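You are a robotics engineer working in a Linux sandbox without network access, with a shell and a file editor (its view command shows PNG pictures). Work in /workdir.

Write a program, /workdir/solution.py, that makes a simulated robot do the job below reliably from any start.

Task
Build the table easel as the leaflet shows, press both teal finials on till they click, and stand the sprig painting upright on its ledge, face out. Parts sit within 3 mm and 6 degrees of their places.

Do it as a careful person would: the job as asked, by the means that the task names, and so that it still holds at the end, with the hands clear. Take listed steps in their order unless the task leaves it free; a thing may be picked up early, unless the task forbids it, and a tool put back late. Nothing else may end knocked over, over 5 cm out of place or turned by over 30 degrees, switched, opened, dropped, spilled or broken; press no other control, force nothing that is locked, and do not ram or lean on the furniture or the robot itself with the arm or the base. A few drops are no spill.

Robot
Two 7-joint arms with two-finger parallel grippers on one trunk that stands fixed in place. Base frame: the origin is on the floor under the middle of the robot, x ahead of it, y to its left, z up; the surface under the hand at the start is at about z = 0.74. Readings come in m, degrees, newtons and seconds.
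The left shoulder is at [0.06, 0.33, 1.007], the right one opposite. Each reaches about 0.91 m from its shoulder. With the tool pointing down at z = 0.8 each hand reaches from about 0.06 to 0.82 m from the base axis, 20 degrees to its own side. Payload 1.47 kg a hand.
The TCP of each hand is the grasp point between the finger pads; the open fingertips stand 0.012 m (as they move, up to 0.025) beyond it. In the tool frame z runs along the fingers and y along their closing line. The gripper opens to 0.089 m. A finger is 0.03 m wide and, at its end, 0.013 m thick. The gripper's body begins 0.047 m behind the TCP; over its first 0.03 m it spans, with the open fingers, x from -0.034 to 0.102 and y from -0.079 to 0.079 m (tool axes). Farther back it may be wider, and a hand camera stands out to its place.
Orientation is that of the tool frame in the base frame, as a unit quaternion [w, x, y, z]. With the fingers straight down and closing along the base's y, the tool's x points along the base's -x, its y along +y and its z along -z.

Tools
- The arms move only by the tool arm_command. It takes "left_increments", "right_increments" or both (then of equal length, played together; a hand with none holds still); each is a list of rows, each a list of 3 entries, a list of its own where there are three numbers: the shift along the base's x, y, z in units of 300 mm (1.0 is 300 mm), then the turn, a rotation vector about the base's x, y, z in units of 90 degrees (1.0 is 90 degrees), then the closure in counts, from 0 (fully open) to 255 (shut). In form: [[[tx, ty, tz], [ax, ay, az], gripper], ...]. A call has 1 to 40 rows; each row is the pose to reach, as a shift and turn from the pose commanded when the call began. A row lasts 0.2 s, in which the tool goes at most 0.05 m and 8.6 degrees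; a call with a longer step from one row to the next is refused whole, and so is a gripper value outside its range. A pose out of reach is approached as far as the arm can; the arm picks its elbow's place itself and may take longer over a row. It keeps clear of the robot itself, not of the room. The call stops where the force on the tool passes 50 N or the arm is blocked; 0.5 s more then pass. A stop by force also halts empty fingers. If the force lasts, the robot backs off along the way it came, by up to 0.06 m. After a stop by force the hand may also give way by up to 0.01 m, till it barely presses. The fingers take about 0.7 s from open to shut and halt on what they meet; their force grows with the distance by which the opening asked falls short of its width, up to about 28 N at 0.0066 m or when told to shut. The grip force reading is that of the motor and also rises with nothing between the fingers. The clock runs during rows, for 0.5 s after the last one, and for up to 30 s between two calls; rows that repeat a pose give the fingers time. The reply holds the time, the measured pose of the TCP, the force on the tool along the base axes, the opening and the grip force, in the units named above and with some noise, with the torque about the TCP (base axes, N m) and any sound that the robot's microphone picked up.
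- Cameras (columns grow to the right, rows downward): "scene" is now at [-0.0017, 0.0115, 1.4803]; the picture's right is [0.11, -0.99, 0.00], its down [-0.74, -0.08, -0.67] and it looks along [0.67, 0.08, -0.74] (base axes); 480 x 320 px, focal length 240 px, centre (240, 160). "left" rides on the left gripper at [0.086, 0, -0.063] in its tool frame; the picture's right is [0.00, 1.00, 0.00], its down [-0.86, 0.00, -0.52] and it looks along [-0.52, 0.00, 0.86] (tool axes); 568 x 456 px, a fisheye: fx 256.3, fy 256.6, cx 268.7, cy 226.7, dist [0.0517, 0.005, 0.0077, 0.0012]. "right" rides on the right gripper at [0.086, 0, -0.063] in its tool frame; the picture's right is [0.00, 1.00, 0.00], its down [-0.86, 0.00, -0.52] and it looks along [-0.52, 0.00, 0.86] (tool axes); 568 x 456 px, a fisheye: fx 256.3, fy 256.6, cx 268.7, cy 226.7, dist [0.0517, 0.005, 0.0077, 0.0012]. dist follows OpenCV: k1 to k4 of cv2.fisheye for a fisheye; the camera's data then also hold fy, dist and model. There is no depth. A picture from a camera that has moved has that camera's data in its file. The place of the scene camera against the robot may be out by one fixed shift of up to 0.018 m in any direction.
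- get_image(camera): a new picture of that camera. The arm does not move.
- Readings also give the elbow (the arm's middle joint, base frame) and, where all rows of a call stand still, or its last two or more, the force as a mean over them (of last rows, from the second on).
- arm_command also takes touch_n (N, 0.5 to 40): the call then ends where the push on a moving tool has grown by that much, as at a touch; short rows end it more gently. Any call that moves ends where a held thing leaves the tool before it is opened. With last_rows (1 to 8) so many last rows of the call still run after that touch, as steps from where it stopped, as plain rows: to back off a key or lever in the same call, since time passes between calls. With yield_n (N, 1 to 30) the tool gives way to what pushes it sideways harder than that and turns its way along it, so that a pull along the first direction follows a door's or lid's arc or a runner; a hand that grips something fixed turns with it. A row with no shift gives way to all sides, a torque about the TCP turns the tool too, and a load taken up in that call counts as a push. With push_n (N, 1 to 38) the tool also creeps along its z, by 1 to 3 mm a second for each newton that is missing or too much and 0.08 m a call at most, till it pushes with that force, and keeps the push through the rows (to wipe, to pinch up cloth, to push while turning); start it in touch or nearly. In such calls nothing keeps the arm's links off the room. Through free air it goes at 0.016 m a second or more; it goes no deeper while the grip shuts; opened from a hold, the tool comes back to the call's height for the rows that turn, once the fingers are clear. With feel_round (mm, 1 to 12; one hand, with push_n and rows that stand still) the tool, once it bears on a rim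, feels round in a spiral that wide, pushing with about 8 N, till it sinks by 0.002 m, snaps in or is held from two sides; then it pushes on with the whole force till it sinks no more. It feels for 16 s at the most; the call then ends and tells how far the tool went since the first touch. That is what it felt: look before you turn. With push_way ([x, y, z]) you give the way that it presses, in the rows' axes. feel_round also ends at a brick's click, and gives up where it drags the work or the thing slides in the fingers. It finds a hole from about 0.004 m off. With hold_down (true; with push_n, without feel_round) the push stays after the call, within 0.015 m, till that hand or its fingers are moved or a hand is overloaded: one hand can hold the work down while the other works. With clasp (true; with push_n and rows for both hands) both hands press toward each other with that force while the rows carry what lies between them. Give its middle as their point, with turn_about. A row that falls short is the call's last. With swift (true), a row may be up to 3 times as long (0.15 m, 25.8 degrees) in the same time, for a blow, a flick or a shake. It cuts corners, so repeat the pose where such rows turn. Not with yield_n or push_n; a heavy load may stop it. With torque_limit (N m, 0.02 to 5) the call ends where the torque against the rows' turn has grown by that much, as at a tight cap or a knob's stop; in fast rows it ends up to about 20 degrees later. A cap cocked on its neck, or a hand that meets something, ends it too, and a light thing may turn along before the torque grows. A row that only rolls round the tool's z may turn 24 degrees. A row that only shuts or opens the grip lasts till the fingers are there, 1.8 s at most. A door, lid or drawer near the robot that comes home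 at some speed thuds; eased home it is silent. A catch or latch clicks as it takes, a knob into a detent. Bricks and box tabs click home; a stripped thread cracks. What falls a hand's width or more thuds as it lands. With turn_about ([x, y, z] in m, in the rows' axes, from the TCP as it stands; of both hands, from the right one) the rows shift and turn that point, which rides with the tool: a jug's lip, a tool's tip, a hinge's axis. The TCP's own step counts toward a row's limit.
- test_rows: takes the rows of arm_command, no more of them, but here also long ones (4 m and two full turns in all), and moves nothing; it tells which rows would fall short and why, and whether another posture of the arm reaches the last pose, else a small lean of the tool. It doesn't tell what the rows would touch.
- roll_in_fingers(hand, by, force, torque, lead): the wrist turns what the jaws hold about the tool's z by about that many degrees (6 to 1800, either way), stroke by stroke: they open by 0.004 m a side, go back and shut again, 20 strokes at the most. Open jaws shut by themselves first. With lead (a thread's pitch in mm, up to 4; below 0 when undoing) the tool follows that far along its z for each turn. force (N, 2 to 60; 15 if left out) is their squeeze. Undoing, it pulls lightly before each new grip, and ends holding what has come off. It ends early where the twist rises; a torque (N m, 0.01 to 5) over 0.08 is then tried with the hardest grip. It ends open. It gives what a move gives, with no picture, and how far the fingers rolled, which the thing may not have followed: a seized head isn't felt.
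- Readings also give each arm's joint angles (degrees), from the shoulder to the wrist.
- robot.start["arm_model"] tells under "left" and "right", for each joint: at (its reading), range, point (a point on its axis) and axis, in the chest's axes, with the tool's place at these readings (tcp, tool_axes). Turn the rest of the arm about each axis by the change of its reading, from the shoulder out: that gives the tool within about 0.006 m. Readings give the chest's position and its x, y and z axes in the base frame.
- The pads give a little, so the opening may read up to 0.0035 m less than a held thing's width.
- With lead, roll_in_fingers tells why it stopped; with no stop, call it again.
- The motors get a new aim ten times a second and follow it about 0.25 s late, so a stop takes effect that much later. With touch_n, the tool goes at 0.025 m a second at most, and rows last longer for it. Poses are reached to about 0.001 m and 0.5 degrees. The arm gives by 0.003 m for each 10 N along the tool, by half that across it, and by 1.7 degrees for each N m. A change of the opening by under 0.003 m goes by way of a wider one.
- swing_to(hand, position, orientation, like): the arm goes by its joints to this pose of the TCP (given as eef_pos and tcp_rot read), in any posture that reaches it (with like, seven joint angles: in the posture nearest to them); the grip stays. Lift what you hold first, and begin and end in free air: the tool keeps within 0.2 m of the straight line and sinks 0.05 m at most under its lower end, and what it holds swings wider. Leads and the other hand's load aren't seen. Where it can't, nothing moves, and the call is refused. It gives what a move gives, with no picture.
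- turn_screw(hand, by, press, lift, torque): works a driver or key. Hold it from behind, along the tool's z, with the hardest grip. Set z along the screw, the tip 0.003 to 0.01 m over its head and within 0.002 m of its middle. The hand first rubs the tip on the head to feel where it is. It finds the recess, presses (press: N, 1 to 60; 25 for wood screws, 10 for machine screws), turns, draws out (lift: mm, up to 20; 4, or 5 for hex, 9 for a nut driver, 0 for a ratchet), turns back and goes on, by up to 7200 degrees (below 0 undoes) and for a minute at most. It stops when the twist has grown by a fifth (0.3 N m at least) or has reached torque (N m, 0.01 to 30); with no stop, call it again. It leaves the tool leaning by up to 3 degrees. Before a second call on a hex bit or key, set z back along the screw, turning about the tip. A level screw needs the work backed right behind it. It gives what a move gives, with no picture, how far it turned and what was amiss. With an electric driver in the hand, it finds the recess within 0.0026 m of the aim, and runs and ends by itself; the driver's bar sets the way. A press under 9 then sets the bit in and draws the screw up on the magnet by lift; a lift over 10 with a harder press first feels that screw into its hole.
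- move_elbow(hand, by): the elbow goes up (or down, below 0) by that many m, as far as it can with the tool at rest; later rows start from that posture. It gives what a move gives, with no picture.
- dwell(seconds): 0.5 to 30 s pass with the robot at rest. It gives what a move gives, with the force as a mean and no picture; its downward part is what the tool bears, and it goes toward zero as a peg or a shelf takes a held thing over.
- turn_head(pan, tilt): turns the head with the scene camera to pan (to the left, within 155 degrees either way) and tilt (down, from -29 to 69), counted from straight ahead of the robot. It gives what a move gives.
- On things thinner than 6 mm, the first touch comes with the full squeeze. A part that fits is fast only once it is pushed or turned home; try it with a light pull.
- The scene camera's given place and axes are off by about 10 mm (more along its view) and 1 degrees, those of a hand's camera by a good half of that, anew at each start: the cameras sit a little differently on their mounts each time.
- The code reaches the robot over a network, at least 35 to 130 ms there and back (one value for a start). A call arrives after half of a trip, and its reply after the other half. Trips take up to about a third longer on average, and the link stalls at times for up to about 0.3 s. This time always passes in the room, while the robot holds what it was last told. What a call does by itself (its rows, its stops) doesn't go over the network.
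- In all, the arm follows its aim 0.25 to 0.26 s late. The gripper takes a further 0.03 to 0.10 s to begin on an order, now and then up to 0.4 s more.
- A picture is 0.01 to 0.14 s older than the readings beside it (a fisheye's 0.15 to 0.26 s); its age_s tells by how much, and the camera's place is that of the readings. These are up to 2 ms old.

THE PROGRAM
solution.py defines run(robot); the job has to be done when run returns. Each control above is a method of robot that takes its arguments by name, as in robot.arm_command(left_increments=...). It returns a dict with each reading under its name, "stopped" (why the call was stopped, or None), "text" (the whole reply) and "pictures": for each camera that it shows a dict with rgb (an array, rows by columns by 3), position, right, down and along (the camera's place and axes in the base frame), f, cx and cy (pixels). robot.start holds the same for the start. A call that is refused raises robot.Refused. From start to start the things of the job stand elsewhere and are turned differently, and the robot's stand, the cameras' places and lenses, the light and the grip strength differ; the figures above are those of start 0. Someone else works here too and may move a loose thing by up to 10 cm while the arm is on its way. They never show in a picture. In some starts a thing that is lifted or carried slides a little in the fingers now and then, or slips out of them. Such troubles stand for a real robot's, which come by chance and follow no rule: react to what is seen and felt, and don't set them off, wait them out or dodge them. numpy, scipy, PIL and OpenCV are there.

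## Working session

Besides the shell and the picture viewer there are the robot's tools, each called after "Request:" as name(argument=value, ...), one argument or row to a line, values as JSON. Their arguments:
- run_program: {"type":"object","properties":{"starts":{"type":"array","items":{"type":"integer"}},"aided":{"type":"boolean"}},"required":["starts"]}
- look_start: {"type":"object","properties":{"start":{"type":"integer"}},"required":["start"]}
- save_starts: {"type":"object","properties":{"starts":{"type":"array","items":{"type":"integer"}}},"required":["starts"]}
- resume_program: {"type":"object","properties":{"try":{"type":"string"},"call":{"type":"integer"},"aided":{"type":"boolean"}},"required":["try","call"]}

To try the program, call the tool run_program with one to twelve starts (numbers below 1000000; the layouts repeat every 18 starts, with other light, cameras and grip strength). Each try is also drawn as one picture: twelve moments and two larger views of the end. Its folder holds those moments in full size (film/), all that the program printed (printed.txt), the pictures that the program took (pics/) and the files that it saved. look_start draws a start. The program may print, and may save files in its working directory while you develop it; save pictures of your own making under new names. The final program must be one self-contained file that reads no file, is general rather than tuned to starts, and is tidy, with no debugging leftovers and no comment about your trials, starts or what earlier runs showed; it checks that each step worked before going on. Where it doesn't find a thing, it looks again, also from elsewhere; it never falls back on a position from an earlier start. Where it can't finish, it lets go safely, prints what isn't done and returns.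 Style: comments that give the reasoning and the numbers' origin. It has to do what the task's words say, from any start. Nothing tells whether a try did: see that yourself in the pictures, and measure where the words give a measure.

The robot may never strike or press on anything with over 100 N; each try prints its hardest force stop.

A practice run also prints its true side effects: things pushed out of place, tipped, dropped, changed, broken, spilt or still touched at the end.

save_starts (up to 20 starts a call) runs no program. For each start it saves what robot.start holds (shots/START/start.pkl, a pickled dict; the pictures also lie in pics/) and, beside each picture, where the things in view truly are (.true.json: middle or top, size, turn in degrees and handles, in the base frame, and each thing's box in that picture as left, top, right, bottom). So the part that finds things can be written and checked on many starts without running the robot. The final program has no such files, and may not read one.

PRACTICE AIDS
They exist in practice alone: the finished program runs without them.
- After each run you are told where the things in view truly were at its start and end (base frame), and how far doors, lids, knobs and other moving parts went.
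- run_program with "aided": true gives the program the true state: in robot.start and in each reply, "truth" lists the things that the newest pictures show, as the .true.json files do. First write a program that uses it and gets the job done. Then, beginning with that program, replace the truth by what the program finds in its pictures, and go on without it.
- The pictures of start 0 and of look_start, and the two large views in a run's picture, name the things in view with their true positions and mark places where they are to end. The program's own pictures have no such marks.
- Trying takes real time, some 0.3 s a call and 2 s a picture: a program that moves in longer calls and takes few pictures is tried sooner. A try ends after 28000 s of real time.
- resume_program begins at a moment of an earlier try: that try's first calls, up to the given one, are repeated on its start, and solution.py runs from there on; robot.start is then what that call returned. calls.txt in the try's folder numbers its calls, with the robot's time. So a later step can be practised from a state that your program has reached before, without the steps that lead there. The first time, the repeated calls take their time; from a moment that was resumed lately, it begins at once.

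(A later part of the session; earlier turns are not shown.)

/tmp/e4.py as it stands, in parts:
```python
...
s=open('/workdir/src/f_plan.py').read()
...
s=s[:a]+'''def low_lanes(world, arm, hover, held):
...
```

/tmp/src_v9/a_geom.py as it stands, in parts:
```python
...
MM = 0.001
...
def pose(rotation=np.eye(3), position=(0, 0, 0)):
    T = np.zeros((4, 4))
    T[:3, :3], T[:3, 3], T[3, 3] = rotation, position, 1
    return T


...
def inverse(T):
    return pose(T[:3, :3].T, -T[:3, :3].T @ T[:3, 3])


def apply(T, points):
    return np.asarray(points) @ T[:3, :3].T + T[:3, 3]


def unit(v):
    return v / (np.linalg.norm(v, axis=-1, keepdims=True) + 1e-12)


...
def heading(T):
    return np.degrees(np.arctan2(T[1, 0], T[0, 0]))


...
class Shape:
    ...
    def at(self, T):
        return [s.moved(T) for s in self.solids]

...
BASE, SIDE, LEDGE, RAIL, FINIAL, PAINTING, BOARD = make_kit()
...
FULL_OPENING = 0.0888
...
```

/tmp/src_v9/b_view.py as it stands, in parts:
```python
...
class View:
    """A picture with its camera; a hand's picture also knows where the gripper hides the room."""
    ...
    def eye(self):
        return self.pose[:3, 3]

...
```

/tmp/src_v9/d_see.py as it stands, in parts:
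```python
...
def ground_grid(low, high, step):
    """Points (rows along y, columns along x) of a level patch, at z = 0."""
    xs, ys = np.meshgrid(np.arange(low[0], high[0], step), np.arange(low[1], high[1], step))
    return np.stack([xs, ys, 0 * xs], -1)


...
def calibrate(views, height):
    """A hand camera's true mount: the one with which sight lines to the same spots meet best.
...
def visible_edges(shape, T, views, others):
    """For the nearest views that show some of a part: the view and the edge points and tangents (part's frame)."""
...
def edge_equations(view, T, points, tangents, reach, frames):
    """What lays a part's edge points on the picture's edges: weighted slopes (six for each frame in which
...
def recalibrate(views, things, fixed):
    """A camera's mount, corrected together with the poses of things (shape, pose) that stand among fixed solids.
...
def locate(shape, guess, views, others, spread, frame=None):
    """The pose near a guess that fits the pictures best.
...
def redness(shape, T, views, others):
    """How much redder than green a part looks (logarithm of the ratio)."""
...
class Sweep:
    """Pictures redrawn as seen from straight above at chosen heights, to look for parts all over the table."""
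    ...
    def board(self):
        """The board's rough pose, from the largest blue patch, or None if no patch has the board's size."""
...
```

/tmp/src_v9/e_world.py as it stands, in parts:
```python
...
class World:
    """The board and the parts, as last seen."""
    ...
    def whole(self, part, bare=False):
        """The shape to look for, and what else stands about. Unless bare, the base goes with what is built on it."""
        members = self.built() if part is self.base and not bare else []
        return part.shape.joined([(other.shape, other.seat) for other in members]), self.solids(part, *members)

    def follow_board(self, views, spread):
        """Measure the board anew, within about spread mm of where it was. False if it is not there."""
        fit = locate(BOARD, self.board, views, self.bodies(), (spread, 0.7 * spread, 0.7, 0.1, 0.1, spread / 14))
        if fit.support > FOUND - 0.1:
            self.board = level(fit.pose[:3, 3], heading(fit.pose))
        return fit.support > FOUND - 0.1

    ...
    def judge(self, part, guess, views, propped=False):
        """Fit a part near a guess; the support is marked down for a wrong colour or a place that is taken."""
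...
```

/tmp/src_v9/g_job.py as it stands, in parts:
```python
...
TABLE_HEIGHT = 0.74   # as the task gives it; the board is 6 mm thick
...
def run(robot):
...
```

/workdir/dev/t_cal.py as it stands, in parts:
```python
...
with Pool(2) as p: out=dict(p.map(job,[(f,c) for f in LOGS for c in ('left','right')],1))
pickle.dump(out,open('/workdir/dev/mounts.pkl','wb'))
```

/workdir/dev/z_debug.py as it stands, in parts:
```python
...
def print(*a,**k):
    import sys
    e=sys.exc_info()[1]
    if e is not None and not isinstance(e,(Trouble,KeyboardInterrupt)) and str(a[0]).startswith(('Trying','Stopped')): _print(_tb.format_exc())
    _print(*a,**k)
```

```bash
cd /workdir && cat dev/build.sh dev/dbg.py dev/z_nat.py dev/show.sh; cat dev/z_debug.py | head -120
```

```text
#!/bin/bash
cd /workdir; cat src/*.py "$@" > solution.py
from data import *
class Log:
    def __init__(s,run):
        f=glob.glob(f'/workdir/runs/{run}*/dbg.pkl')[0]; d=pickle.load(open(f,'rb')); s.mounts=d['mounts']; s.e={e['n']:e for e in d['log']}
    def view(s,n):
        e=s.e[n]; pic=dict(e['pic']); pic['rgb']=cv2.imdecode(pic['rgb'],cv2.IMREAD_COLOR)
        return View(pic,e['tool'],e['opening'],s.mounts[e['cam']])
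    def world(s,n):
        e=s.e[n]; w=World(e['board'])
        for p,(name,T,seat) in zip(w.parts,e['parts']): p.pose,p.seat=T,seat
        return w
    def truth(s,n,name): return [t for t in s.e[n]['truth'] or [] if name in t['name']]
_D['cap']=2700
#!/bin/bash
grep -v "track \(side\|finial\|rail\|ledge\|base\) s=0.[6-9]" /workdir/runs/$1*/log.txt | sed "s/truth:.*\(${2:-inting} [^;]*\);.*/truth: \1/; s/  */ /g" | grep -v "recover$\|audit$\|release$" | cut -c1-170


# ======== dev only
import time as _t, pickle as _pk, traceback as _tb
np.set_printoptions(precision=1,suppress=True,linewidth=200)
_SH={'easel side':SIDE,'easel ledge':LEDGE,'easel top rail':RAIL,'sprig painting':PAINTING,'teal finial':FINIAL,'easel base':BASE}
_D=dict(t0=_t.time(),truth=None,n=0,log=[],job=None,calls=0)
def _p(*a): print(f"[{_t.time()-_D['t0']:.0f}s c{_D['calls']} p{_D['n']}]",*a,flush=True)
def _err(shape,T):
    c=[t for t in _D['truth'] or [] if _SH.get(t['name']) is shape]
    if not c: return ''
    m=apply(T,shape.middle); t=min(c,key=lambda t:np.linalg.norm(m-t['centre']))
    return f"err {(m-t['centre'])*1000} yaw {(heading(T)-t['yaw']-90+90)%180-90:.1f}"
_look=Arm.look
def look(self):
    v=_look(self); _D['truth']=self.readings.get('truth'); _D['n']+=1; v.n=_D['n']
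    pic=dict(self.readings['pictures'][self.name]); pic['rgb']=cv2.imencode('.png',np.asarray(pic['rgb'],np.uint8))[1]
    w=_D['job'].world; l=_D['job'].load
    _D['log'].append(dict(n=v.n,cam=self.name,pic=pic,tool=v.tool,opening=v.opening,truth=_D['truth'],board=w.board,parts=[(p.name,p.pose,p.seat) for p in w.parts],load=l and (l.part.name,l.pose)))
    return v
Arm.look=look
def _wrap(cls,name,before=None,after=None):
    f=getattr(cls,name) if cls else globals()[name]
    def g(*a,**k):
        if before: before(*a,**k)
        r=f(*a,**k)
        if after: after(r,*a,**k)
        return r
    setattr(cls,name,g) if cls else globals().__setitem__(name,g)
_track=track
def track(shape,guess,views,others,near,far,frame=None):
    r=_track(shape,guess,views,others,near,far,frame)
    d=apply(r.pose,shape.middle)-apply(guess,shape.middle); rot=rotation_between(guess,r.pose)
    if frame is not None: d=d@frame[:3,:3]; rot=rot@frame[:3,:3]
    _p(f"    track {shape.name}{' in hand' if frame is not None else ''} s={r.support:.2f} n={r.count} d={d*1000} r={rot}",_err(shape,r.pose)); return r
_wrap(None,'calibrate',after=lambda r,*a:_p('calibrated',round(r[1],2)))
_wrap(World,'search',after=lambda r,w,parts,*a:_p('  search',*[f"\n      {p.name} "+('LOST' if p.pose is None else f"{p.pose[:3,3]*1000} tilt {tilt(p.pose):.0f} {_err(p.shape,p.pose)}") for p in parts]))
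_J=[]
_wrap(World,'judge',after=lambda r,w,p,*a,**k:_J.append(f"{r.support:.2f}"))
_wrap(World,'confirm',before=lambda *a:_J.clear(),after=lambda r,w,p,*a:_p('  confirm',p.name,r,' '.join(_J),*([f'tilt {tilt(p.pose):.0f} head {heading(p.pose):.0f}',_err(p.shape,p.pose)] if r else [])))
_wrap(Job,'do',before=lambda j,s:_p('STEP',s.name))
_wrap(Job,'grasp',before=lambda j,p,h:_p(f"  pick {p.name} {h.arm.name} at {h.tool[:3,3]*1000} lean {180-tilt(h.tool):.0f} roll {np.degrees(h.arm.chain.roll(h.tool)):.0f} grasp {h.grasp.pose[:3,3]*1000} open {h.opening*1000:.0f} cost {h.cost:.1f}"),
      after=lambda r,j,p,h:_p(f"  gripped w={h.arm.opening*1000:.1f} dq={np.degrees(h.arm.joints-h.arm.chain.natural(h.arm.tool,False)).round() if h.arm.chain.natural(h.arm.tool,False) is not None else None}"))
for _n in ('recover','let_go','audit','set_down','regrasp','tip_back','press','release','find','dislodge','push','centre'): _wrap(Job,_n,before=lambda j,*a,_n=_n,**k:_p('  '+_n))
def _felt(r,a,target,force,**k):
    l=_D['job'].load
    if r or force!=6: _p(f"    feel {force}N -> {r} short by {(a.tool[:3,3]-target[:3,3])*1000} F={a.reading('ft_force')} {a.heard}")
_wrap(Arm,'feel',after=_felt)
def _note(reply,a,*args,**k):
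    if reply.get('stopped') and 'as much as was asked' not in reply['stopped']: _p('    STOPPED',reply['stopped'],a.tool[:3,3]*1000)
    for line in reply['text'].splitlines():
        if line.startswith('heard'): _p('    '+line)
    f=a.reading('ft_force')
    if np.linalg.norm(f)>12: _p('    FORCE',f)
_wrap(Arm,'call',after=_note)
_wrap(Job,'__init__',after=lambda r,j,*a:_D.update(job=j))
class _R:
    def __init__(s,r): s._r=r
    def __getattr__(s,n):
        f=getattr(s._r,n)
        if n in('start','Refused'): return f
        def g(*a,**k):
            _D['calls']+=1
            if _t.time()-_D['t0']>_D.get('cap',1500): raise KeyboardInterrupt('dev time cap')
            return f(*a,**k)
        return g
def _restore(job,run,n):
    import glob
    d=_pk.load(open(glob.glob(f'/workdir/runs/{run}*/dbg.pkl')[0],'rb')); e=[e for e in d['log'] if e['n']==n][0]
    for a in job.arms: a.mount=d['mounts'][a.name]
    w=job.world=World(e['board'])
    for p,(name,T,seat) in zip(w.parts,e['parts']):
        p.pose,p.seat,p.sure=T,seat,p.home is not None
        if seat is not None: p.step=min((s for s in STEPS if s.shape is p.shape),key=lambda s:distance(s.final,seat))
def _peek(tag,name='painting'):
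    j=_D['job']; r=j.robot.get_image(camera=j.busy.name)
    _p('   PEEK',tag,[(t['centre'],t['yaw'],t.get('tilt')) for t in r['truth'] if name in t['name']],'tool',j.busy.tool[:3,3]*1000,'aim',j.busy.aim[:3,3]*1000,f'w {j.busy.opening*1000:.1f}')
def _truths():
    return '; '.join(f"{t['name'][-6:]} {np.round(np.array(t['centre'])*1000)} y{t['yaw']:.0f} t{t['tilt']}" for t in _D['truth'] or [] if t['name'] in _SH)
_wrap(Job,'audit',after=lambda r,j:_p('   truth:',_truths()))
# ---- injected drops
_rng=np.random.default_rng()
_D['drops']={}
_go=Job.go
def go(self,arm,goal):
    l=self.load
    if l and _D['drops'].get(l.part.name,0)>_rng.random() and getattr(l.part,'dropped',0)<_D.get('most',1) and (l.part.shape is not FINIAL or goal[2,3]>0.9):
        l.part.dropped=getattr(l.part,'dropped',0)+1
        rows=along([arm.aim,*self.way_to(arm,goal)],0.03,7.5)[-36:]
        k=_D.get('row') or int(_rng.integers(1,len(rows)+1)); rows=(rows+rows[-1:]*3)[:k+3]; wide=max(0,int(255*(1-(l.width+(0.02 if l.part.shape is SIDE else 0.006))/FULL_OPENING)))
        _p(f'INJECT drop of {l.part.name} at row {k}/{len(rows)}',apply(rows[k-1]@l.pose,l.part.shape.middle)*1000)
        inc=[[((T[:3,3]-arm.aim[:3,3])/0.3).tolist(),(rotation_between(arm.aim,T)/90).tolist(),255 if i<k else wide] for i,T in enumerate(rows)]
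        rep=arm.call('arm_command',**{arm.name+'_increments':inc}); arm.aim=arm.tool if rep['stopped'] else rows[-1]; arm.play([arm.aim]*3)
        raise Trouble('injected drop')
    _go(self,arm,goal)
Job.go=go
_run=run
def run(robot):
    import io,sys,contextlib as cl
    real=sys.stdout; f=open('log.txt','w')
    class Tee:
        def write(s,x):
            f.write(x); f.flush()
            if any(k in x for k in ('Trying','Stopped:','Not done','is built','INJECT','Error','end, clock')): real.write(x[-110:].strip()+'\n')
        def flush(s): pass
    with cl.redirect_stdout(Tee()):
        try: _run(_R(robot))
        except BaseException: print(_tb.format_exc())
        _p('end, clock',_D['job'].readings['clock'])
    f.close()
    _pk.dump(dict(log=_D['log'],mounts={a.name:a.mount for a in _D['job'].arms}),open('dbg.pkl','wb'))
_wrap(Job,'push',before=lambda j,h,way,length:_p(f"    push {h.arm.name} way {way} len {length*1000:.0f} at {h.tool[:3,3]*1000} z {h.tool[:3,2]} y {h.tool[:3,1]}"))
_print=print
def print(*a,**k):
    import sys
    e=sys.exc_info()[1]
    if e is not None and not isinstance(e,(Trouble,KeyboardInterrupt)) and str(a[0]).startswith(('Trying','Stopped')): _print(_tb.format_exc())
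    _print(*a,**k)
```

```bash
cd /workdir && cat src/b_view.py; cat runs/052_start123/pics/011_left.json; ls runs/052_start123/pics/*.png | xargs -n1 basename | tr '\n' ' '; sed -n 1,30p dev/data.py
```

```text
# ---------------------------------------------------------------- pictures

class View:
    """A picture with its camera; a hand's picture also knows where the gripper hides the room."""

    def __init__(self, picture, tool=None, opening=FULL_OPENING, mount=None):
        self.rgb = np.asarray(picture["rgb"])
        self.focal = np.array([picture["f"], picture.get("fy", picture["f"])])
        self.centre, self.dist = np.array([picture["cx"], picture["cy"]]), picture.get("dist")
        axes = np.transpose([picture["right"], picture["down"], picture["along"]])
        self.pose = pose(Rotation.from_matrix(axes).as_matrix(), picture["position"])
        self.tool, self.opening, self.widened = tool, opening, {}
        if mount is not None:
            self.remount(mount)

    def remount(self, mount):
        """Place the camera by the tool's reading and its mount: that is truer than its stated place."""
        self.pose = self.tool @ mount

    @property
    def eye(self):
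        return self.pose[:3, 3]

    def bend(self, angle):
        """The fisheye's image radius (in focal lengths) for an angle off its axis, as cv2.fisheye has it."""
        square, (k1, k2, k3, k4) = angle * angle, self.dist
        return angle * (1 + square * (k1 + square * (k2 + square * (k3 + square * k4))))

    def project(self, points):
        local = (points - self.eye) @ self.pose[:3, :3]
        if self.dist is None:
            return local[..., :2] / np.maximum(local[..., 2:], 1e-3) * self.focal + self.centre
        radius = np.hypot(local[..., 0], local[..., 1]) + 1e-12
        scale = self.bend(np.arctan2(radius, local[..., 2])) / radius
        return local[..., :2] * scale[..., None] * self.focal + self.centre

    def rays(self, pixels):
        flat = (pixels - self.centre) / self.focal
        depth = np.ones(flat.shape[:-1])
        if self.dist is not None:
            radius, angles = np.linalg.norm(flat, axis=-1) + 1e-9, np.linspace(0, 1.55, 400)
            depth = radius / np.tan(np.interp(radius, self.bend(angles), angles))
        return unit(np.concatenate([flat, depth[..., None]], -1)) @ self.pose[:3, :3].T

    def sample(self, image, pixels, method=cv2.INTER_LINEAR):
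        """Values of an image at rows of pixels; 0 outside it."""
        pixels = np.asarray(pixels, np.float32)
        return cv2.remap(image, pixels[..., 0], pixels[..., 1], method)

    def open_view(self):
        """1 where the picture shows the room: inside the lens's circle (63 degrees) and beside the gripper."""
        mask = np.zeros(self.rgb.shape[:2], np.uint8)
        mask[3:-3, 3:-3] = 1
        if self.tool is not None:
            lens = np.zeros_like(mask)
            cv2.circle(lens, tuple(self.centre.astype(int).tolist()), int(self.bend(1.1) * self.focal[0]), 1, -1)
            mask &= lens
            for solid in hand_at(self.opening).solids[:5] + hand_at(self.opening).solids[7:8]:
                for a, b, c in solid.corners[ConvexHull(solid.corners).simplices]:
                    rim = np.vstack([np.linspace(a, b, 6), np.linspace(b, c, 6), np.linspace(c, a, 6)])
                    cv2.fillPoly(mask, [self.project(apply(self.tool, rim)).round().astype(np.int32)], 0)
            mask = cv2.erode(mask, np.ones((5, 5), np.uint8))
        return mask

    def sees(self, points, solids=(), grow=1.0 * MM):
        """Which points are in the open part of the picture and not behind one of the solids."""
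        if not len(points):
            return np.zeros(0, bool)
        seen = self.sample(self.open_view, self.project(points)[None], cv2.INTER_NEAREST)[0] > 0
        low, high = np.minimum(points.min(0), self.eye) - abs(grow), np.maximum(points.max(0), self.eye) + abs(grow)
        for solid in solids:
            if (solid.low < high).all() and (solid.high > low).all():
                seen[seen] = ~solid.hides(points[seen], self.eye, grow)
        return seen

    def smooth(self):
        return cv2.GaussianBlur(self.rgb.astype(np.float32), (0, 0), 0.6)

    def edges(self):
        return edge_maps(self.smooth)

    def edges_near(self, reach):
        """The edge maps, widened so that an edge still counts from about reach pixels away, and their cells' size."""
        reach = int(np.clip(round(reach), 0, 9))
        cell = 1 + reach // 3
        if reach not in self.widened:
            self.widened[reach] = widen(self.edges, reach)[:, cell // 2::cell, cell // 2::cell].copy()
        return self.widened[reach], cell


BINS = 12          # directions that an edge map tells apart
FAINT = 0.022      # slope (share of the local brightness a pixel) that counts half; wood grain stays under it


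def firmness(slope):
    return slope ** 2 / (slope ** 2 + FAINT ** 2)


def edge_maps(image):
    """For each direction of the normal, how firmly (0 to 255) each pixel lies on such an edge."""
    light = cv2.GaussianBlur(image.mean(2), (0, 0), 3) + 25
    gx, gy = (cv2.Sobel(image, -1, dx, 1 - dx, scale=1 / 8) for dx in (1, 0))
    cosine, sine = (gx * gx - gy * gy).mean(2), 2 * (gx * gy).mean(2)
    power = np.hypot(cosine, sine) + 1e-9
    crest = np.minimum(1.5 * power / cv2.dilate(power, None), 1)   # thins a strong edge to its middle
    firm = 255 * firmness(np.sqrt(power) / light) * crest
    return np.array([firm * np.maximum((cosine * float(np.cos(a)) + sine * float(np.sin(a))) / power, 0) ** 4
                     for a in np.arange(BINS) * 2 * np.pi / BINS], np.uint8)


def widen(maps, reach):
    if not reach:
        return maps
    disc = cv2.getStructuringElement(cv2.MORPH_ELLIPSE, (2 * ((reach + 1) // 2) + 1,) * 2)
    return np.array([cv2.GaussianBlur(cv2.dilate(m, disc), (0, 0), 0.6 * reach) for m in maps])


def direction_bin(dx, dy):
    """The edge map that belongs to an edge which runs along (dx, dy)."""
    return np.rint(np.arctan2(dx, -dy) * BINS / np.pi).astype(int) % BINS


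{"position": [0.5255, 0.5192, 1.0908], "right": [0.0022, -1.0, 0.0017], "down": [-0.9872, -0.0019, 0.1592], "along": [-0.1592, -0.002, -0.9872], "f": 256.3, "cx": 268.7, "cy": 226.7, "fy": 256.6, "dist": [0.0517, 0.005, 0.0077, 0.0012], "model": "fisheye", "age_s": 0.253}000_left.png 000_right.png 000_scene.png 009_scene.png 011_left.png 014_left.png 017_left.png 019_left.png 022_left.png 024_left.png 027_left.png 031_right.png 034_right.png 038_right.png 040_right.png 043_right.png 045_right.png 048_right.png 055_left.png 058_left.png 064_left.png 067_left.png 076_left.png 080_left.png 082_left.png 085_left.png 087_left.png 089_left.png 092_left.png 094_left.png 098_right.png 100_right.png 104_right.png 106_right.png 108_right.png 111_right.png 113_right.png 116_right.png 118_right.png 120_right.png 123_right.png 125_right.png 127_right.png 129_right.png 134_left.png 136_left.png 138_left.png 141_left.png 143_left.png 145_left.png 147_left.png 150_left.png 154_left.png 157_left.png 159_left.png 161_left.png 164_left.png 166_left.png 168_left.png 170_left.png 172_left.png 175_left.png 177_left.png 181_right.png 183_right.png 187_right.png 189_right.png 191_right.png 193_right.png 195_right.png 198_right.png 200_right.png 202_right.png 204_right.png 206_right.png 208_right.png 211_right.png 215_left.png 217_left.png 219_left.png 221_left.png 223_left.png 226_left.png 228_left.png 231_left.png 234_left.png import sys,pickle,glob,time,os
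sys.path.insert(0,'/workdir')
import numpy as np
np.set_printoptions(precision=2,suppress=True,linewidth=170)
src=''.join(open(f).read() for f in sorted(glob.glob('/workdir/src/*.py')))
open(f'/tmp/lib_sol{os.getpid()}','w').write(src); os.replace(f'/tmp/lib_sol{os.getpid()}','/tmp/lib_sol.py'); sys.path.insert(0,'/tmp')
from lib_sol import *
LOGS=sorted(glob.glob('/workdir/runs/01[56]*/log.pkl'))
def views(f,cam,tag=None,mount=None):
    return [View(e['pic'],e['tool'],e['opening'] or FULL_OPENING,mount) for e in pickle.load(open(f,'rb')) if e['cam']==cam and tag in (None,e['tag'])]
def truth(f):
    out={}
    for e in pickle.load(open(f,'rb')):
        for t in e['truth'] or []:
            out[(t['name'],round(t['centre'][0],2),round(t['centre'][1],2))]=t
    return list(out.values())
def true_poses(f):
    out=[]
    for t in truth(f):
        c=np.array(t['centre']); n=t['name']
        sh={'easel side':SIDE,'easel ledge':LEDGE,'easel top rail':RAIL,'sprig painting':PAINTING,'teal finial':FINIAL,'easel base':BASE}.get(n)
        if n=='blue project board': out.append((BOARD,shift(c[0],c[1],0.746)))
        if sh: out.append((sh,level(c,t['yaw']+90)@shift(-sh.middle)))
    return out
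def draw(view,items,scale=3,box=None,gamma=0.75):
    im=(255*(np.clip(view.rgb,0,255)/255)**gamma).astype(np.uint8)
    im=cv2.resize(im,None,fx=scale,fy=scale,interpolation=cv2.INTER_CUBIC); allp=[]
    for sh,T in items:
        for v,p,t in visible_edges(sh,T,[view],[s for o,P in items if P is not T for s in o.at(P)]):
            uv=(view.project(apply(T,p))+0.5)*scale-0.5; allp.append(uv)
```

```bash
cd /workdir && cat src/a_geom.py; sed -n 296,336p src/g_job.py
```

```text
"""Build the table easel of the leaflet and stand the painting on it.

The hand cameras first calibrate their own mounts and map the table. Each part is then found by
fitting its edges to pictures, picked, measured again in the fingers, aligned with its slot or pegs
and lowered by touch. After every move the program looks at what is really there and does the first
step of the leaflet that is still open, so a part that was moved, slid or fell is simply taken anew.

Lengths are in metres and angles in degrees unless a name or comment says otherwise. A pose is a
4 x 4 matrix. The sizes of the kit and of the gripper were measured in calibrated hand pictures.
"""
import collections
import contextlib
import copy
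import functools
import heapq
import itertools
import time

import cv2
import numpy as np
from scipy.optimize import least_squares
from scipy.spatial import ConvexHull, KDTree
from scipy.spatial.transform import Rotation

MM = 0.001
X, Y, Z = np.eye(3)


class Trouble(Exception):
    """A step did not go as planned; the job looks again and retries, this many times for the same trouble."""
    patience = 3


# ---------------------------------------------------------------- poses

def pose(rotation=np.eye(3), position=(0, 0, 0)):
    T = np.zeros((4, 4))
    T[:3, :3], T[:3, 3], T[3, 3] = rotation, position, 1
    return T


def shift(*offset):
    return pose(position=np.ravel(offset))


def turn(axis, degrees):
    return pose(cv2.Rodrigues(np.radians(np.multiply(axis, degrees, dtype=float)))[0])


def about(point, T):
    """The motion T, made about a point in place of the origin."""
    return shift(point) @ T @ shift(-np.asarray(point))


def inverse(T):
    return pose(T[:3, :3].T, -T[:3, :3].T @ T[:3, 3])


def apply(T, points):
    return np.asarray(points) @ T[:3, :3].T + T[:3, 3]


def unit(v):
    return v / (np.linalg.norm(v, axis=-1, keepdims=True) + 1e-12)


def rotation_between(A, B):
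    """Rotation vector (degrees, base axes) that turns pose A into pose B."""
    return np.degrees(cv2.Rodrigues(B[:3, :3] @ A[:3, :3].T)[0][:, 0])


def angle_between(A, B):
    return np.linalg.norm(rotation_between(A, B))


def distance(A, B):
    return np.linalg.norm(A[:3, 3] - B[:3, 3])


def heading(T):
    return np.degrees(np.arctan2(T[1, 0], T[0, 0]))


def tilt(T):
    """Angle between a pose's z axis and the vertical."""
    return np.degrees(np.arccos(np.clip(T[2, 2], -1, 1)))


def level(position, yaw):
    return shift(position) @ turn(Z, yaw)


def between(A, B, step, degrees):
    """Poses from A (left out) to B, none farther than step and degrees from the one before."""
    offset, rotation = B[:3, 3] - A[:3, 3], rotation_between(A, B)
    count = int(np.ceil(max(np.linalg.norm(offset) / step, np.linalg.norm(rotation) / degrees, 1e-9)))
    return [pose(turn(rotation, s)[:3, :3] @ A[:3, :3], A[:3, 3] + s * offset)
            for s in np.arange(1, count + 1) / count]


def along(poses, step, degrees):
    return [T for A, B in zip(poses, poses[1:]) for T in between(A, B, step, degrees)]


# ---------------------------------------------------------------- shapes

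class Solid:
    """A convex body: its corners and its face planes (outward normal, offset)."""

    def __init__(self, corners, planes=None):
        self.corners = np.asarray(corners, float)
        if planes is None:
            planes = np.unique(ConvexHull(self.corners).equations.round(7), axis=0)
        self.planes = planes
        self.low, self.high = self.corners.min(0), self.corners.max(0)

    def moved(self, T):
        normals = self.planes[:, :3] @ T[:3, :3].T
        return Solid(apply(T, self.corners), np.c_[normals, self.planes[:, 3] - normals @ T[:3, 3]])

    def gap(self, points):
        """How far points are outside (a lower bound near corners); below 0 inside."""
        return (self.planes[:, :3] @ points.T + self.planes[:, 3:]).max(0)

    def hides(self, points, eye, grow):
        """Which lines of sight from the points to the eye pass through the body, grown by grow."""
        start = points @ self.planes[:, :3].T + self.planes[:, 3] - grow
        fall = start - (self.planes[:, :3] @ eye + self.planes[:, 3] - grow)
        crossing = start / np.where(np.abs(fall) < 1e-9, 1e-9, fall)
        enter = np.where(fall > -1e-9, crossing, 0).max(1)
        leave = np.where(fall > -1e-9, 1, crossing).min(1)
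        return np.maximum(enter, 0) < np.minimum(leave, 1)

    def skin(self, spacing):
        """Points all over the surface, about spacing apart."""
        points = []
        for a, b, c in self.corners[ConvexHull(self.corners).simplices]:
            n = int(max(np.linalg.norm([a - b, b - c, c - a], axis=1)) / spacing) + 1
            i, j = np.tril_indices(n + 1)
            points.append(a + np.outer(i / n, b - a) + np.outer(j / n, c - b))
        points = np.vstack([self.corners] + points)
        keep = np.unique(np.round(points / spacing), axis=0, return_index=True)[1]
        return np.vstack([self.corners, points[keep]])


def box(xs, ys, zs):
    """A block between the given limits, in mm."""
    return Solid(np.array(list(itertools.product(xs, ys, zs))) * MM)


def prism(profile, ys):
    """A convex profile of (x, z) points drawn out along y, in mm."""
    return Solid(np.array([(x, y, z) for x, z in profile for y in ys]) * MM)


def ring(x, y, z, radius, count=16):
    angles = np.arange(count) * 2 * np.pi / count
    return np.c_[x + radius * np.cos(angles), y + radius * np.sin(angles), np.full(count, z)] * MM


def rectangle(xs, ys, z):
    return np.array([(xs[0], ys[0], z), (xs[1], ys[0], z), (xs[1], ys[1], z), (xs[0], ys[1], z)]) * MM


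def loop(corners):
    return list(zip(corners, np.roll(corners, -1, axis=0)))


def prism_edges(profile, half):
    faces = [np.array([(x, y, z) for x, z in profile]) * MM for y in (-half, half)]
    return loop(faces[0]) + loop(faces[1]) + list(zip(*faces))


class Shape:
    """A rigid part: convex solids, its sharp edges, and round pieces whose outline depends on the view."""

    def __init__(self, name, solids, edges, rounds=()):
        self.name, self.rounds = name, [Solid(np.vstack(rings)) for rings in rounds]
        self.solids = solids + self.rounds
        self.corners = np.vstack([s.corners for s in self.solids])
        self.middle = (self.corners.min(0) + self.corners.max(0)) / 2
        self.edges, samples = edges, []
        for a, b in edges:
            length = np.linalg.norm(b - a) / MM
            count = max(1, round(length / 3), min(7, round(length / 1.7)))   # short edges get more than their share
            samples += [(a + (b - a) * (i + 0.5) / count, unit(b - a)) for i in range(count)]
        self.points, self.tangents = np.reshape(samples, (-1, 2, 3)).transpose(1, 0, 2)

    def skin(self):
        return np.vstack([s.skin(6 * MM) for s in self.solids])

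    def at(self, T):
        return [s.moved(T) for s in self.solids]

    def joined(self, members):
        """This part and others, given with their poses in its frame, as one rigid thing."""
        whole = copy.copy(self) if members else self
        for shape, T in members:
            whole.solids, whole.rounds = whole.solids + shape.at(T), whole.rounds + [s.moved(T) for s in shape.rounds]
            whole.corners = np.vstack([whole.corners, apply(T, shape.corners)])
            whole.points = np.vstack([whole.points, apply(T, shape.points)])
            whole.tangents = np.vstack([whole.tangents, shape.tangents @ T[:3, :3].T])
        return whole

    def outline(self, eye):
        """Points and tangents of the edges that an eye (in the part's frame) can see."""
        points, tangents = [self.points], [self.tangents]
        for piece in self.rounds:
            sight = unit(piece.corners.mean(0) - eye)
            across = np.linalg.svd(sight[None])[2][1:]
            rays = piece.corners - eye
            flat = (rays @ across.T) / (rays @ sight)[:, None]
            rim = piece.corners[ConvexHull(flat).vertices]
            spans = np.roll(rim, -1, axis=0) - rim
            counts = np.maximum(1, np.rint(np.linalg.norm(spans, axis=1) / (2.5 * MM))).astype(int)
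            index = np.repeat(np.arange(len(rim)), counts)
            share = (np.arange(len(index)) - (np.cumsum(counts) - counts)[index] + 0.5) / counts[index]
            points.append(rim[index] + spans[index] * share[:, None])
            tangents.append(unit(spans[index]))
        points, tangents = np.vstack(points), np.vstack(tangents)
        seen = ~np.any([s.hides(points, eye, -0.15 * MM) for s in self.solids], axis=0)
        return points[seen], tangents[seen]


# The kit, in mm. Each part's frame is level when the part is in its place, with x away from the
# viewer of the finished easel and the origin on the face that it rests on (the base: its top).
SPAN = 42                  # slots, pegs and holes are this far to either side of the middle
TOE_PEG = (-28.5, 0, 22)   # foot of a side's short peg, on which the ledge sits
TOP_PEG = (24, 0, 150)     # foot of its long peg, which passes through the rail into a finial
RAIL_THICK = 12
LEDGE_FLOOR, LEDGE_LIP = 12, -10    # top of the ledge's floor; inner face of its lip


def make_kit():
    def holes(z):
        return loop(ring(0, SPAN, z, 4.6)) + loop(ring(0, -SPAN, z, 4.6))

    def block(xs, half, zs):
        return prism_edges([(xs[0], zs[0]), (xs[1], zs[0]), (xs[1], zs[1]), (xs[0], zs[1])], half)

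    def peg(foot, height):
        x, y, z = foot
        return [ring(x, y, z, 4), ring(x, y, z + height - 1.3, 4), ring(x, y, z + height, 2.7)]

    slots = [e for y in (-SPAN, SPAN) for e in loop(rectangle((-24.6, 24.6), (y - 6.6, y + 6.6), 0))]
    base = Shape("base", [box((-60, 60), (-80, 80), (-18, 0))], block((-60, 60), 80, (-18, 0)) + slots)

    plate = [(45.5, 22), (36, 150), (12, 150), (-18, 35), (-18, 22)]
    profile = plate + [(-45.5, 22), (-45.5, 0), (-24, 0), (-24, -12), (24, -12), (24, 0), (45.5, 0)]
    side = Shape("side", [prism(plate, (-6, 6)), box((-45.5, 45.5), (-6, 6), (0, 22)),
                          box((-24, 24), (-6, 6), (-12, 0))],
                 prism_edges(profile, 6), [peg(TOE_PEG, 9.5), peg(TOP_PEG, 20)])

    profile = [(-17, 0), (10, 0), (10, LEDGE_FLOOR), (LEDGE_LIP, LEDGE_FLOOR), (LEDGE_LIP, 21), (-17, 21)]
    ledge = Shape("ledge", [box((-17, 10), (-75, 75), (0, LEDGE_FLOOR)), box((-17, LEDGE_LIP), (-75, 75), (0, 21))],
                  prism_edges(profile, 75) + holes(0) + holes(LEDGE_FLOOR))

    rail = Shape("rail", [box((-12, 12), (-66, 66), (0, RAIL_THICK))],
                 block((-12, 12), 66, (0, RAIL_THICK)) + holes(0) + holes(RAIL_THICK))

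    rings = [ring(0, 0, z, r, 24) for z, r in ((0, 8.8), (8.3, 8.8), (13, 11.5), (17.5, 11.5), (23, 6.8))]
    finial = Shape("finial", [], loop(ring(0, 0, 0, 4.2)) + loop(ring(0, 0, 0, 8.8)), [rings[:2], rings[1:]])

    # A wooden panel with the painted sheet on its front; it is the panel's edges that show clearly.
    painting = Shape("painting", [box((-5, 6), (-51, 51), (0, 102)), box((-6, -5), (-49, 49), (2, 100))],
                     block((-5, 6), 51, (0, 102)))

    # The board: origin in the middle of its top. Its blocks hold the sides and the painting upright,
    # and the leaflet leans backwards behind it.
    solids, edges = [], loop(rectangle((-160, 160), (-390, 390), 0))
    for y in (-190, 190):
        solids.append(box((-110, -10), (y - 20, y + 20), (0, 16)))
        edges += loop(rectangle((-110, -10), (y - 20, y + 20), 16))
    solids += [box(xs, (-315, -245), (0, 22)) for xs in ((58, 68), (82, 92))]
    solids.append(prism([(172, -6), (263, 262), (370, -6)], (-212, 212)))
    return base, side, ledge, rail, finial, painting, Shape("board", solids, edges)


BASE, SIDE, LEDGE, RAIL, FINIAL, PAINTING, BOARD = make_kit()
BOARD_SLAB = box((-160, 160), (-390, 390), (-40, 0))
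TABLE_FRONT = -210   # the board is laid out this far from the table's front edge
TABLE_SLAB = box((TABLE_FRONT, 500), (-520, 520), (-60, -6))
SIDE_BLOCKS = [shift(-60 * MM, y * MM, 16 * MM) for y in (190, -190)]   # a side in its block, on the board
PAINTING_BLOCK = shift(75 * MM, -280 * MM, 4 * MM)


# ---------------------------------------------------------------- the gripper's shape

FULL_OPENING = 0.0888


def tip_reach(opening):
    """How far the fingertips stand beyond the TCP: they swing on links (measured by touching the board)."""
    return np.interp(opening, [0, 0.012, 0.027, 0.04, 0.06, FULL_OPENING],
                     [0.0245, 0.0252, 0.0252, 0.0239, 0.0211, 0.0125])


@functools.cache
def hand_shape(opening_mm):
    """The gripper in the tool frame; the first two solids are the pads."""
    tip, gap = tip_reach(opening_mm * MM) / MM, opening_mm / 2

    def finger(sign, outline):
        return Solid(np.array([(x, sign * (gap + out), tip - back) for out, back in outline for x in (-15, 15)]) * MM)

    def section(z, thick, wide, corner):
        return [(sx * x, sy * y, z) for sx in (-1, 1) for sy in (-1, 1)
                for x, y in ((thick, wide - corner), (thick - corner, wide))]

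    solids = [finger(sign, [(0, 0), (13, 0), (13, 37), (0, 37)]) for sign in (-1, 1)]
    solids += [finger(sign, [(0, 35), (13, 35), (32, 53), (32, 66), (0, 72)]) for sign in (-1, 1)]
    solids += [Solid(np.array(section(-45, 28, 54, 6) + section(-100, 33, 52, 12)
                              + section(-155, 38, 43, 20)) * MM),
               Solid(np.vstack([ring(0, 0, -150, 40), ring(0, 0, -200, 42)])),   # flange
               box((-10, 10), (-56, 56), (-174, -152)),                          # its plug
               box((-9, 9), (-82, 82), (-88, -50)),                              # outer links
               box((-61, -30), (-18, 18), (-122, -80)),                          # box on the back
               box((64, 114), (-18, 18), (-104, -54)),                           # camera
               prism([(30, -132), (30, -112), (85, -80), (85, -100)], (-9, 9))]  # its stalk
    # The link that carries each finger reaches lower and farther out than it looks (found by touch).
    solids += [box((-8, 8), (sign * gap, sign * min(gap + 44, 80)), (tip - 72, tip - 35.5 - 0.4 * gap))
               for sign in (-1, 1)]
    return Shape("hand", solids, [])


def hand_at(opening):
    return hand_shape(round(opening / MM))


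def clearance(points, solids, enough=0.03):
    """The least gap between points and solids, or enough where it is more."""
    columns, least = np.ascontiguousarray(points.T), enough
    limits = np.reshape([(solid.low, solid.high) for solid in solids], (-1, 2, 3)) + [[-enough], [enough]]
    for i in np.flatnonzero(((limits[:, 0] < columns.max(1)) & (limits[:, 1] > columns.min(1))).all(1)):
        near = ((columns > limits[i, 0, :, None]) & (columns < limits[i, 1, :, None])).all(0)
        if near.any():
            least = min(least, solids[i].gap(points[near]).min())
    return least


            beside = arm.chain.within_reach(shift(1.5 * outward) @ hover)
            self.go(arm, hover if beside is None else beside)
        self.go(arm, hover)

    def lower(self, give, entry, on_base):
        """Carry the part over its place and let it down by touch until it is in. Returns its hold there."""
        load, world, arm = self.load, self.world, self.load.arm
        anchor = (lambda: world.base.pose) if on_base else (lambda: world.board)
        place, nudge = inverse(anchor()) @ give.part_pose, NUDGES[0]
        gap = entry + 5 * MM if entry else HOVER   # with nothing to go into, the way down needs no aim
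        across = unit((place @ give.grasp.pose)[:3, 1] * (1, 1, 0))

        def goal():
            offset = (nudge[0] * np.cross(across, Z) + nudge[1] * across) * MM
            return anchor() @ level(place[:3, 3] + offset, nudge[2]) @ pose(place[:3, :3])

        self.bring(shift(0, 0, entry + HOVER) @ goal() @ inverse(load.pose), on_base)
        self.measure(on_base)
        for nudge in NUDGES:
            give = Spot(world, load.part, goal(), entry + 0.01, strict=False).test(arm, load.grasp, goal(), 0)
            if give.cost == np.inf:
                raise Trouble(f"the {load.part.name} has slid so that the hand has no room")
            self.align(goal, gap, on_base)
            arm.settle(shift(0, 0, gap - MM) @ goal() @ inverse(load.pose), 0.6 * MM, load.pose[:3, 3])
            beyond = 9 * MM if entry else 18 * MM   # the push takes 2 mm to grow; a tipped part is aimed high
            arm.feel(shift(0, 0, -load.height(goal()) - beyond) @ arm.aim, 5)
            if "snap" in arm.heard or not entry:
                return give
            if abs(load.height(goal())) > 2 * MM:
                self.measure(on_base)
            # A hidden slide blurs the painting's height, and only the lip, a whole entry up, could hold it back.
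            if abs(load.height(goal())) < entry * (0.75 if load.part.shape is PAINTING else 0.5):
                return give
            arm.creep(shift(0, 0, max(gap - load.height(goal()), 3 * MM)) @ arm.aim)
        raise Trouble(f"the {load.part.name} does not go into its place")

    def press(self, step):
        """Push a finial home, harder each time, until it clicks."""
        load, arm, home = self.load, self.load.arm, self.world.base.pose @ step.final
        for force in (8, 14, 20):
            if "snap" not in arm.heard:
```

```bash
cd /workdir && cat > dev/replay.py <<'EOF'
"""Rebuild views from the pictures of a plain run."""
from data import *
import json
from PIL import Image
def nominal(run,cam):
    # stated mount, from the start picture and the start reading of start 0 (the stated mount is the same in all starts)
    right=np.array([0,1.,0]); down=unit(np.array([-0.86,0,-0.52])); along=np.cross(right,down)
    return pose(np.transpose([right,down,along]),(0.086,0,-0.063))
def load(run,names,opening=FULL_OPENING):
    out=[]
    for n in names:
        d=glob.glob(f'/workdir/runs/{run}*')[0]+'/pics/'+n
        pic=json.load(open(d+'.json')); pic['rgb']=np.asarray(Image.open(d+'.png').convert('RGB'))
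        v=View(pic)
        if 'scene' not in n:
            v=View(pic,v.pose@inverse(nominal(run,n[4:])),opening)
        v.name=n; out.append(v)
    return out
def names(run):
    return [os.path.basename(f)[:-4] for f in sorted(glob.glob(glob.glob(f'/workdir/runs/{run}*')[0]+'/pics/*.png'))]
def survey(run,log=print):
    ns=[n for n in names(run) if not n.startswith('000')]
    ground=ground_grid((0.15,-0.75),(1.0,0.75),Sweep.STEP)+(TABLE_HEIGHT+6*MM)*Z
    world=World(Sweep(load(run,ns[:1]),ground).board())
    own={'left':load(run,ns[1:8]),'right':load(run,ns[8:15])}; mounts={}
    for a in own:
        mounts[a],q=calibrate(own[a],world.board[2,3]); log(a,[v.name for v in own[a]],q)
    views=sum(own.values(),[])
    log(world.follow_board(views,28))
    fixed=BOARD.at(world.board)
    kept=[(p.shape,locate(p.shape,world.board@p.home,views,fixed,(2,2,0.5,0.1,0.1,1))) for p in world.parts if p.home is not None]
    log([(s.name,round(f.support,2),f.count) for s,f in kept])
    for a in own: mounts[a]=recalibrate(own[a],[(s,f.pose) for s,f in kept if f.support>0.4],fixed)
    world.follow_board(views,2); world.table=world.board
    return world,views,mounts
EOF
cat > /tmp/rp.py <<'EOF'
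import sys; sys.path.insert(0,'/workdir/dev')
from replay import *
w,views,mounts=survey('052_start123')
print(w.board[:3,3],heading(w.board))
for p in w.parts[:4]:
    shape,others=w.whole(p)
    fit=locate(shape,w.board@p.home,views,others,(4,4,1,.3,.3,3))
    print(p.name,fit.support,fit.count,apply(fit.pose,shape.middle)*1000,redness(shape,fit.pose,views,others),w.judge(p,w.board@p.home,views).support)
    for v,pts,t in visible_edges(shape,fit.pose,views,others):
        print('   ',v.name,len(pts),edge_equations(v,fit.pose,pts,t,0.8,[np.eye(4)])[2].mean().round(2), round(redness(shape,fit.pose,[v],others),2))
pickle.dump((w.board,mounts),open('/tmp/s123.pkl','wb'))
EOF
cd dev && time python3 /tmp/rp.py
```

```text
left ['011_left', '014_left', '017_left', '019_left', '022_left', '024_left', '027_left'] 0.96045197740113
right ['031_right', '034_right', '038_right', '040_right', '043_right', '045_right', '048_right'] 0.9005524861878453
True
[('base', np.float64(0.72), 1667), ('side', np.float64(0.62), 1039), ('side', np.float64(0.75), 1102), ('painting', np.float64(0.71), 827)]
[0.54 0.15 0.75] 0.1561597106705489
base 0.7561031382059072 1666 [482.16 150.67 754.31] 0.22596286982297897 0.7561031382059072
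    022_left 278 0.63 0.19
    045_right 339 0.8 0.2
    024_left 385 0.65 0.17
    043_right 319 0.81 0.22
    040_right 346 0.88 0.28
side 0.6571151793179354 1041 [481.02 340.22 840.49] 0.21626266837120056 0.5371151793179354
    027_left 182 0.72 0.22
    024_left 202 0.66 0.2
    043_right 121 0.48 0.25
    019_left 276 0.6 0.2
    014_left 259 0.74 0.25
side 0.7651040919575208 1102 [482.83 -39.36 840.72] 0.23184940963983536 0.6451040919575208
    038_right 239 0.75 0.22
    048_right 98 0.75 0.22
    034_right 256 0.75 0.25
    045_right 224 0.81 0.27
    031_right 287 0.76 0.25
painting 0.6943799293581072 827 [ 617.3  -129.43  800.16] 0.12293758243322372 0.6943799293581072
    034_right 157 0.79 0.07
    031_right 124 0.75 0.08
    038_right 195 0.65 0.16
    040_right 194 0.8 0.15
    024_left 157 0.47 0.12
real	0m28.013s
user	0m33.596s
sys	0m1.265s
```

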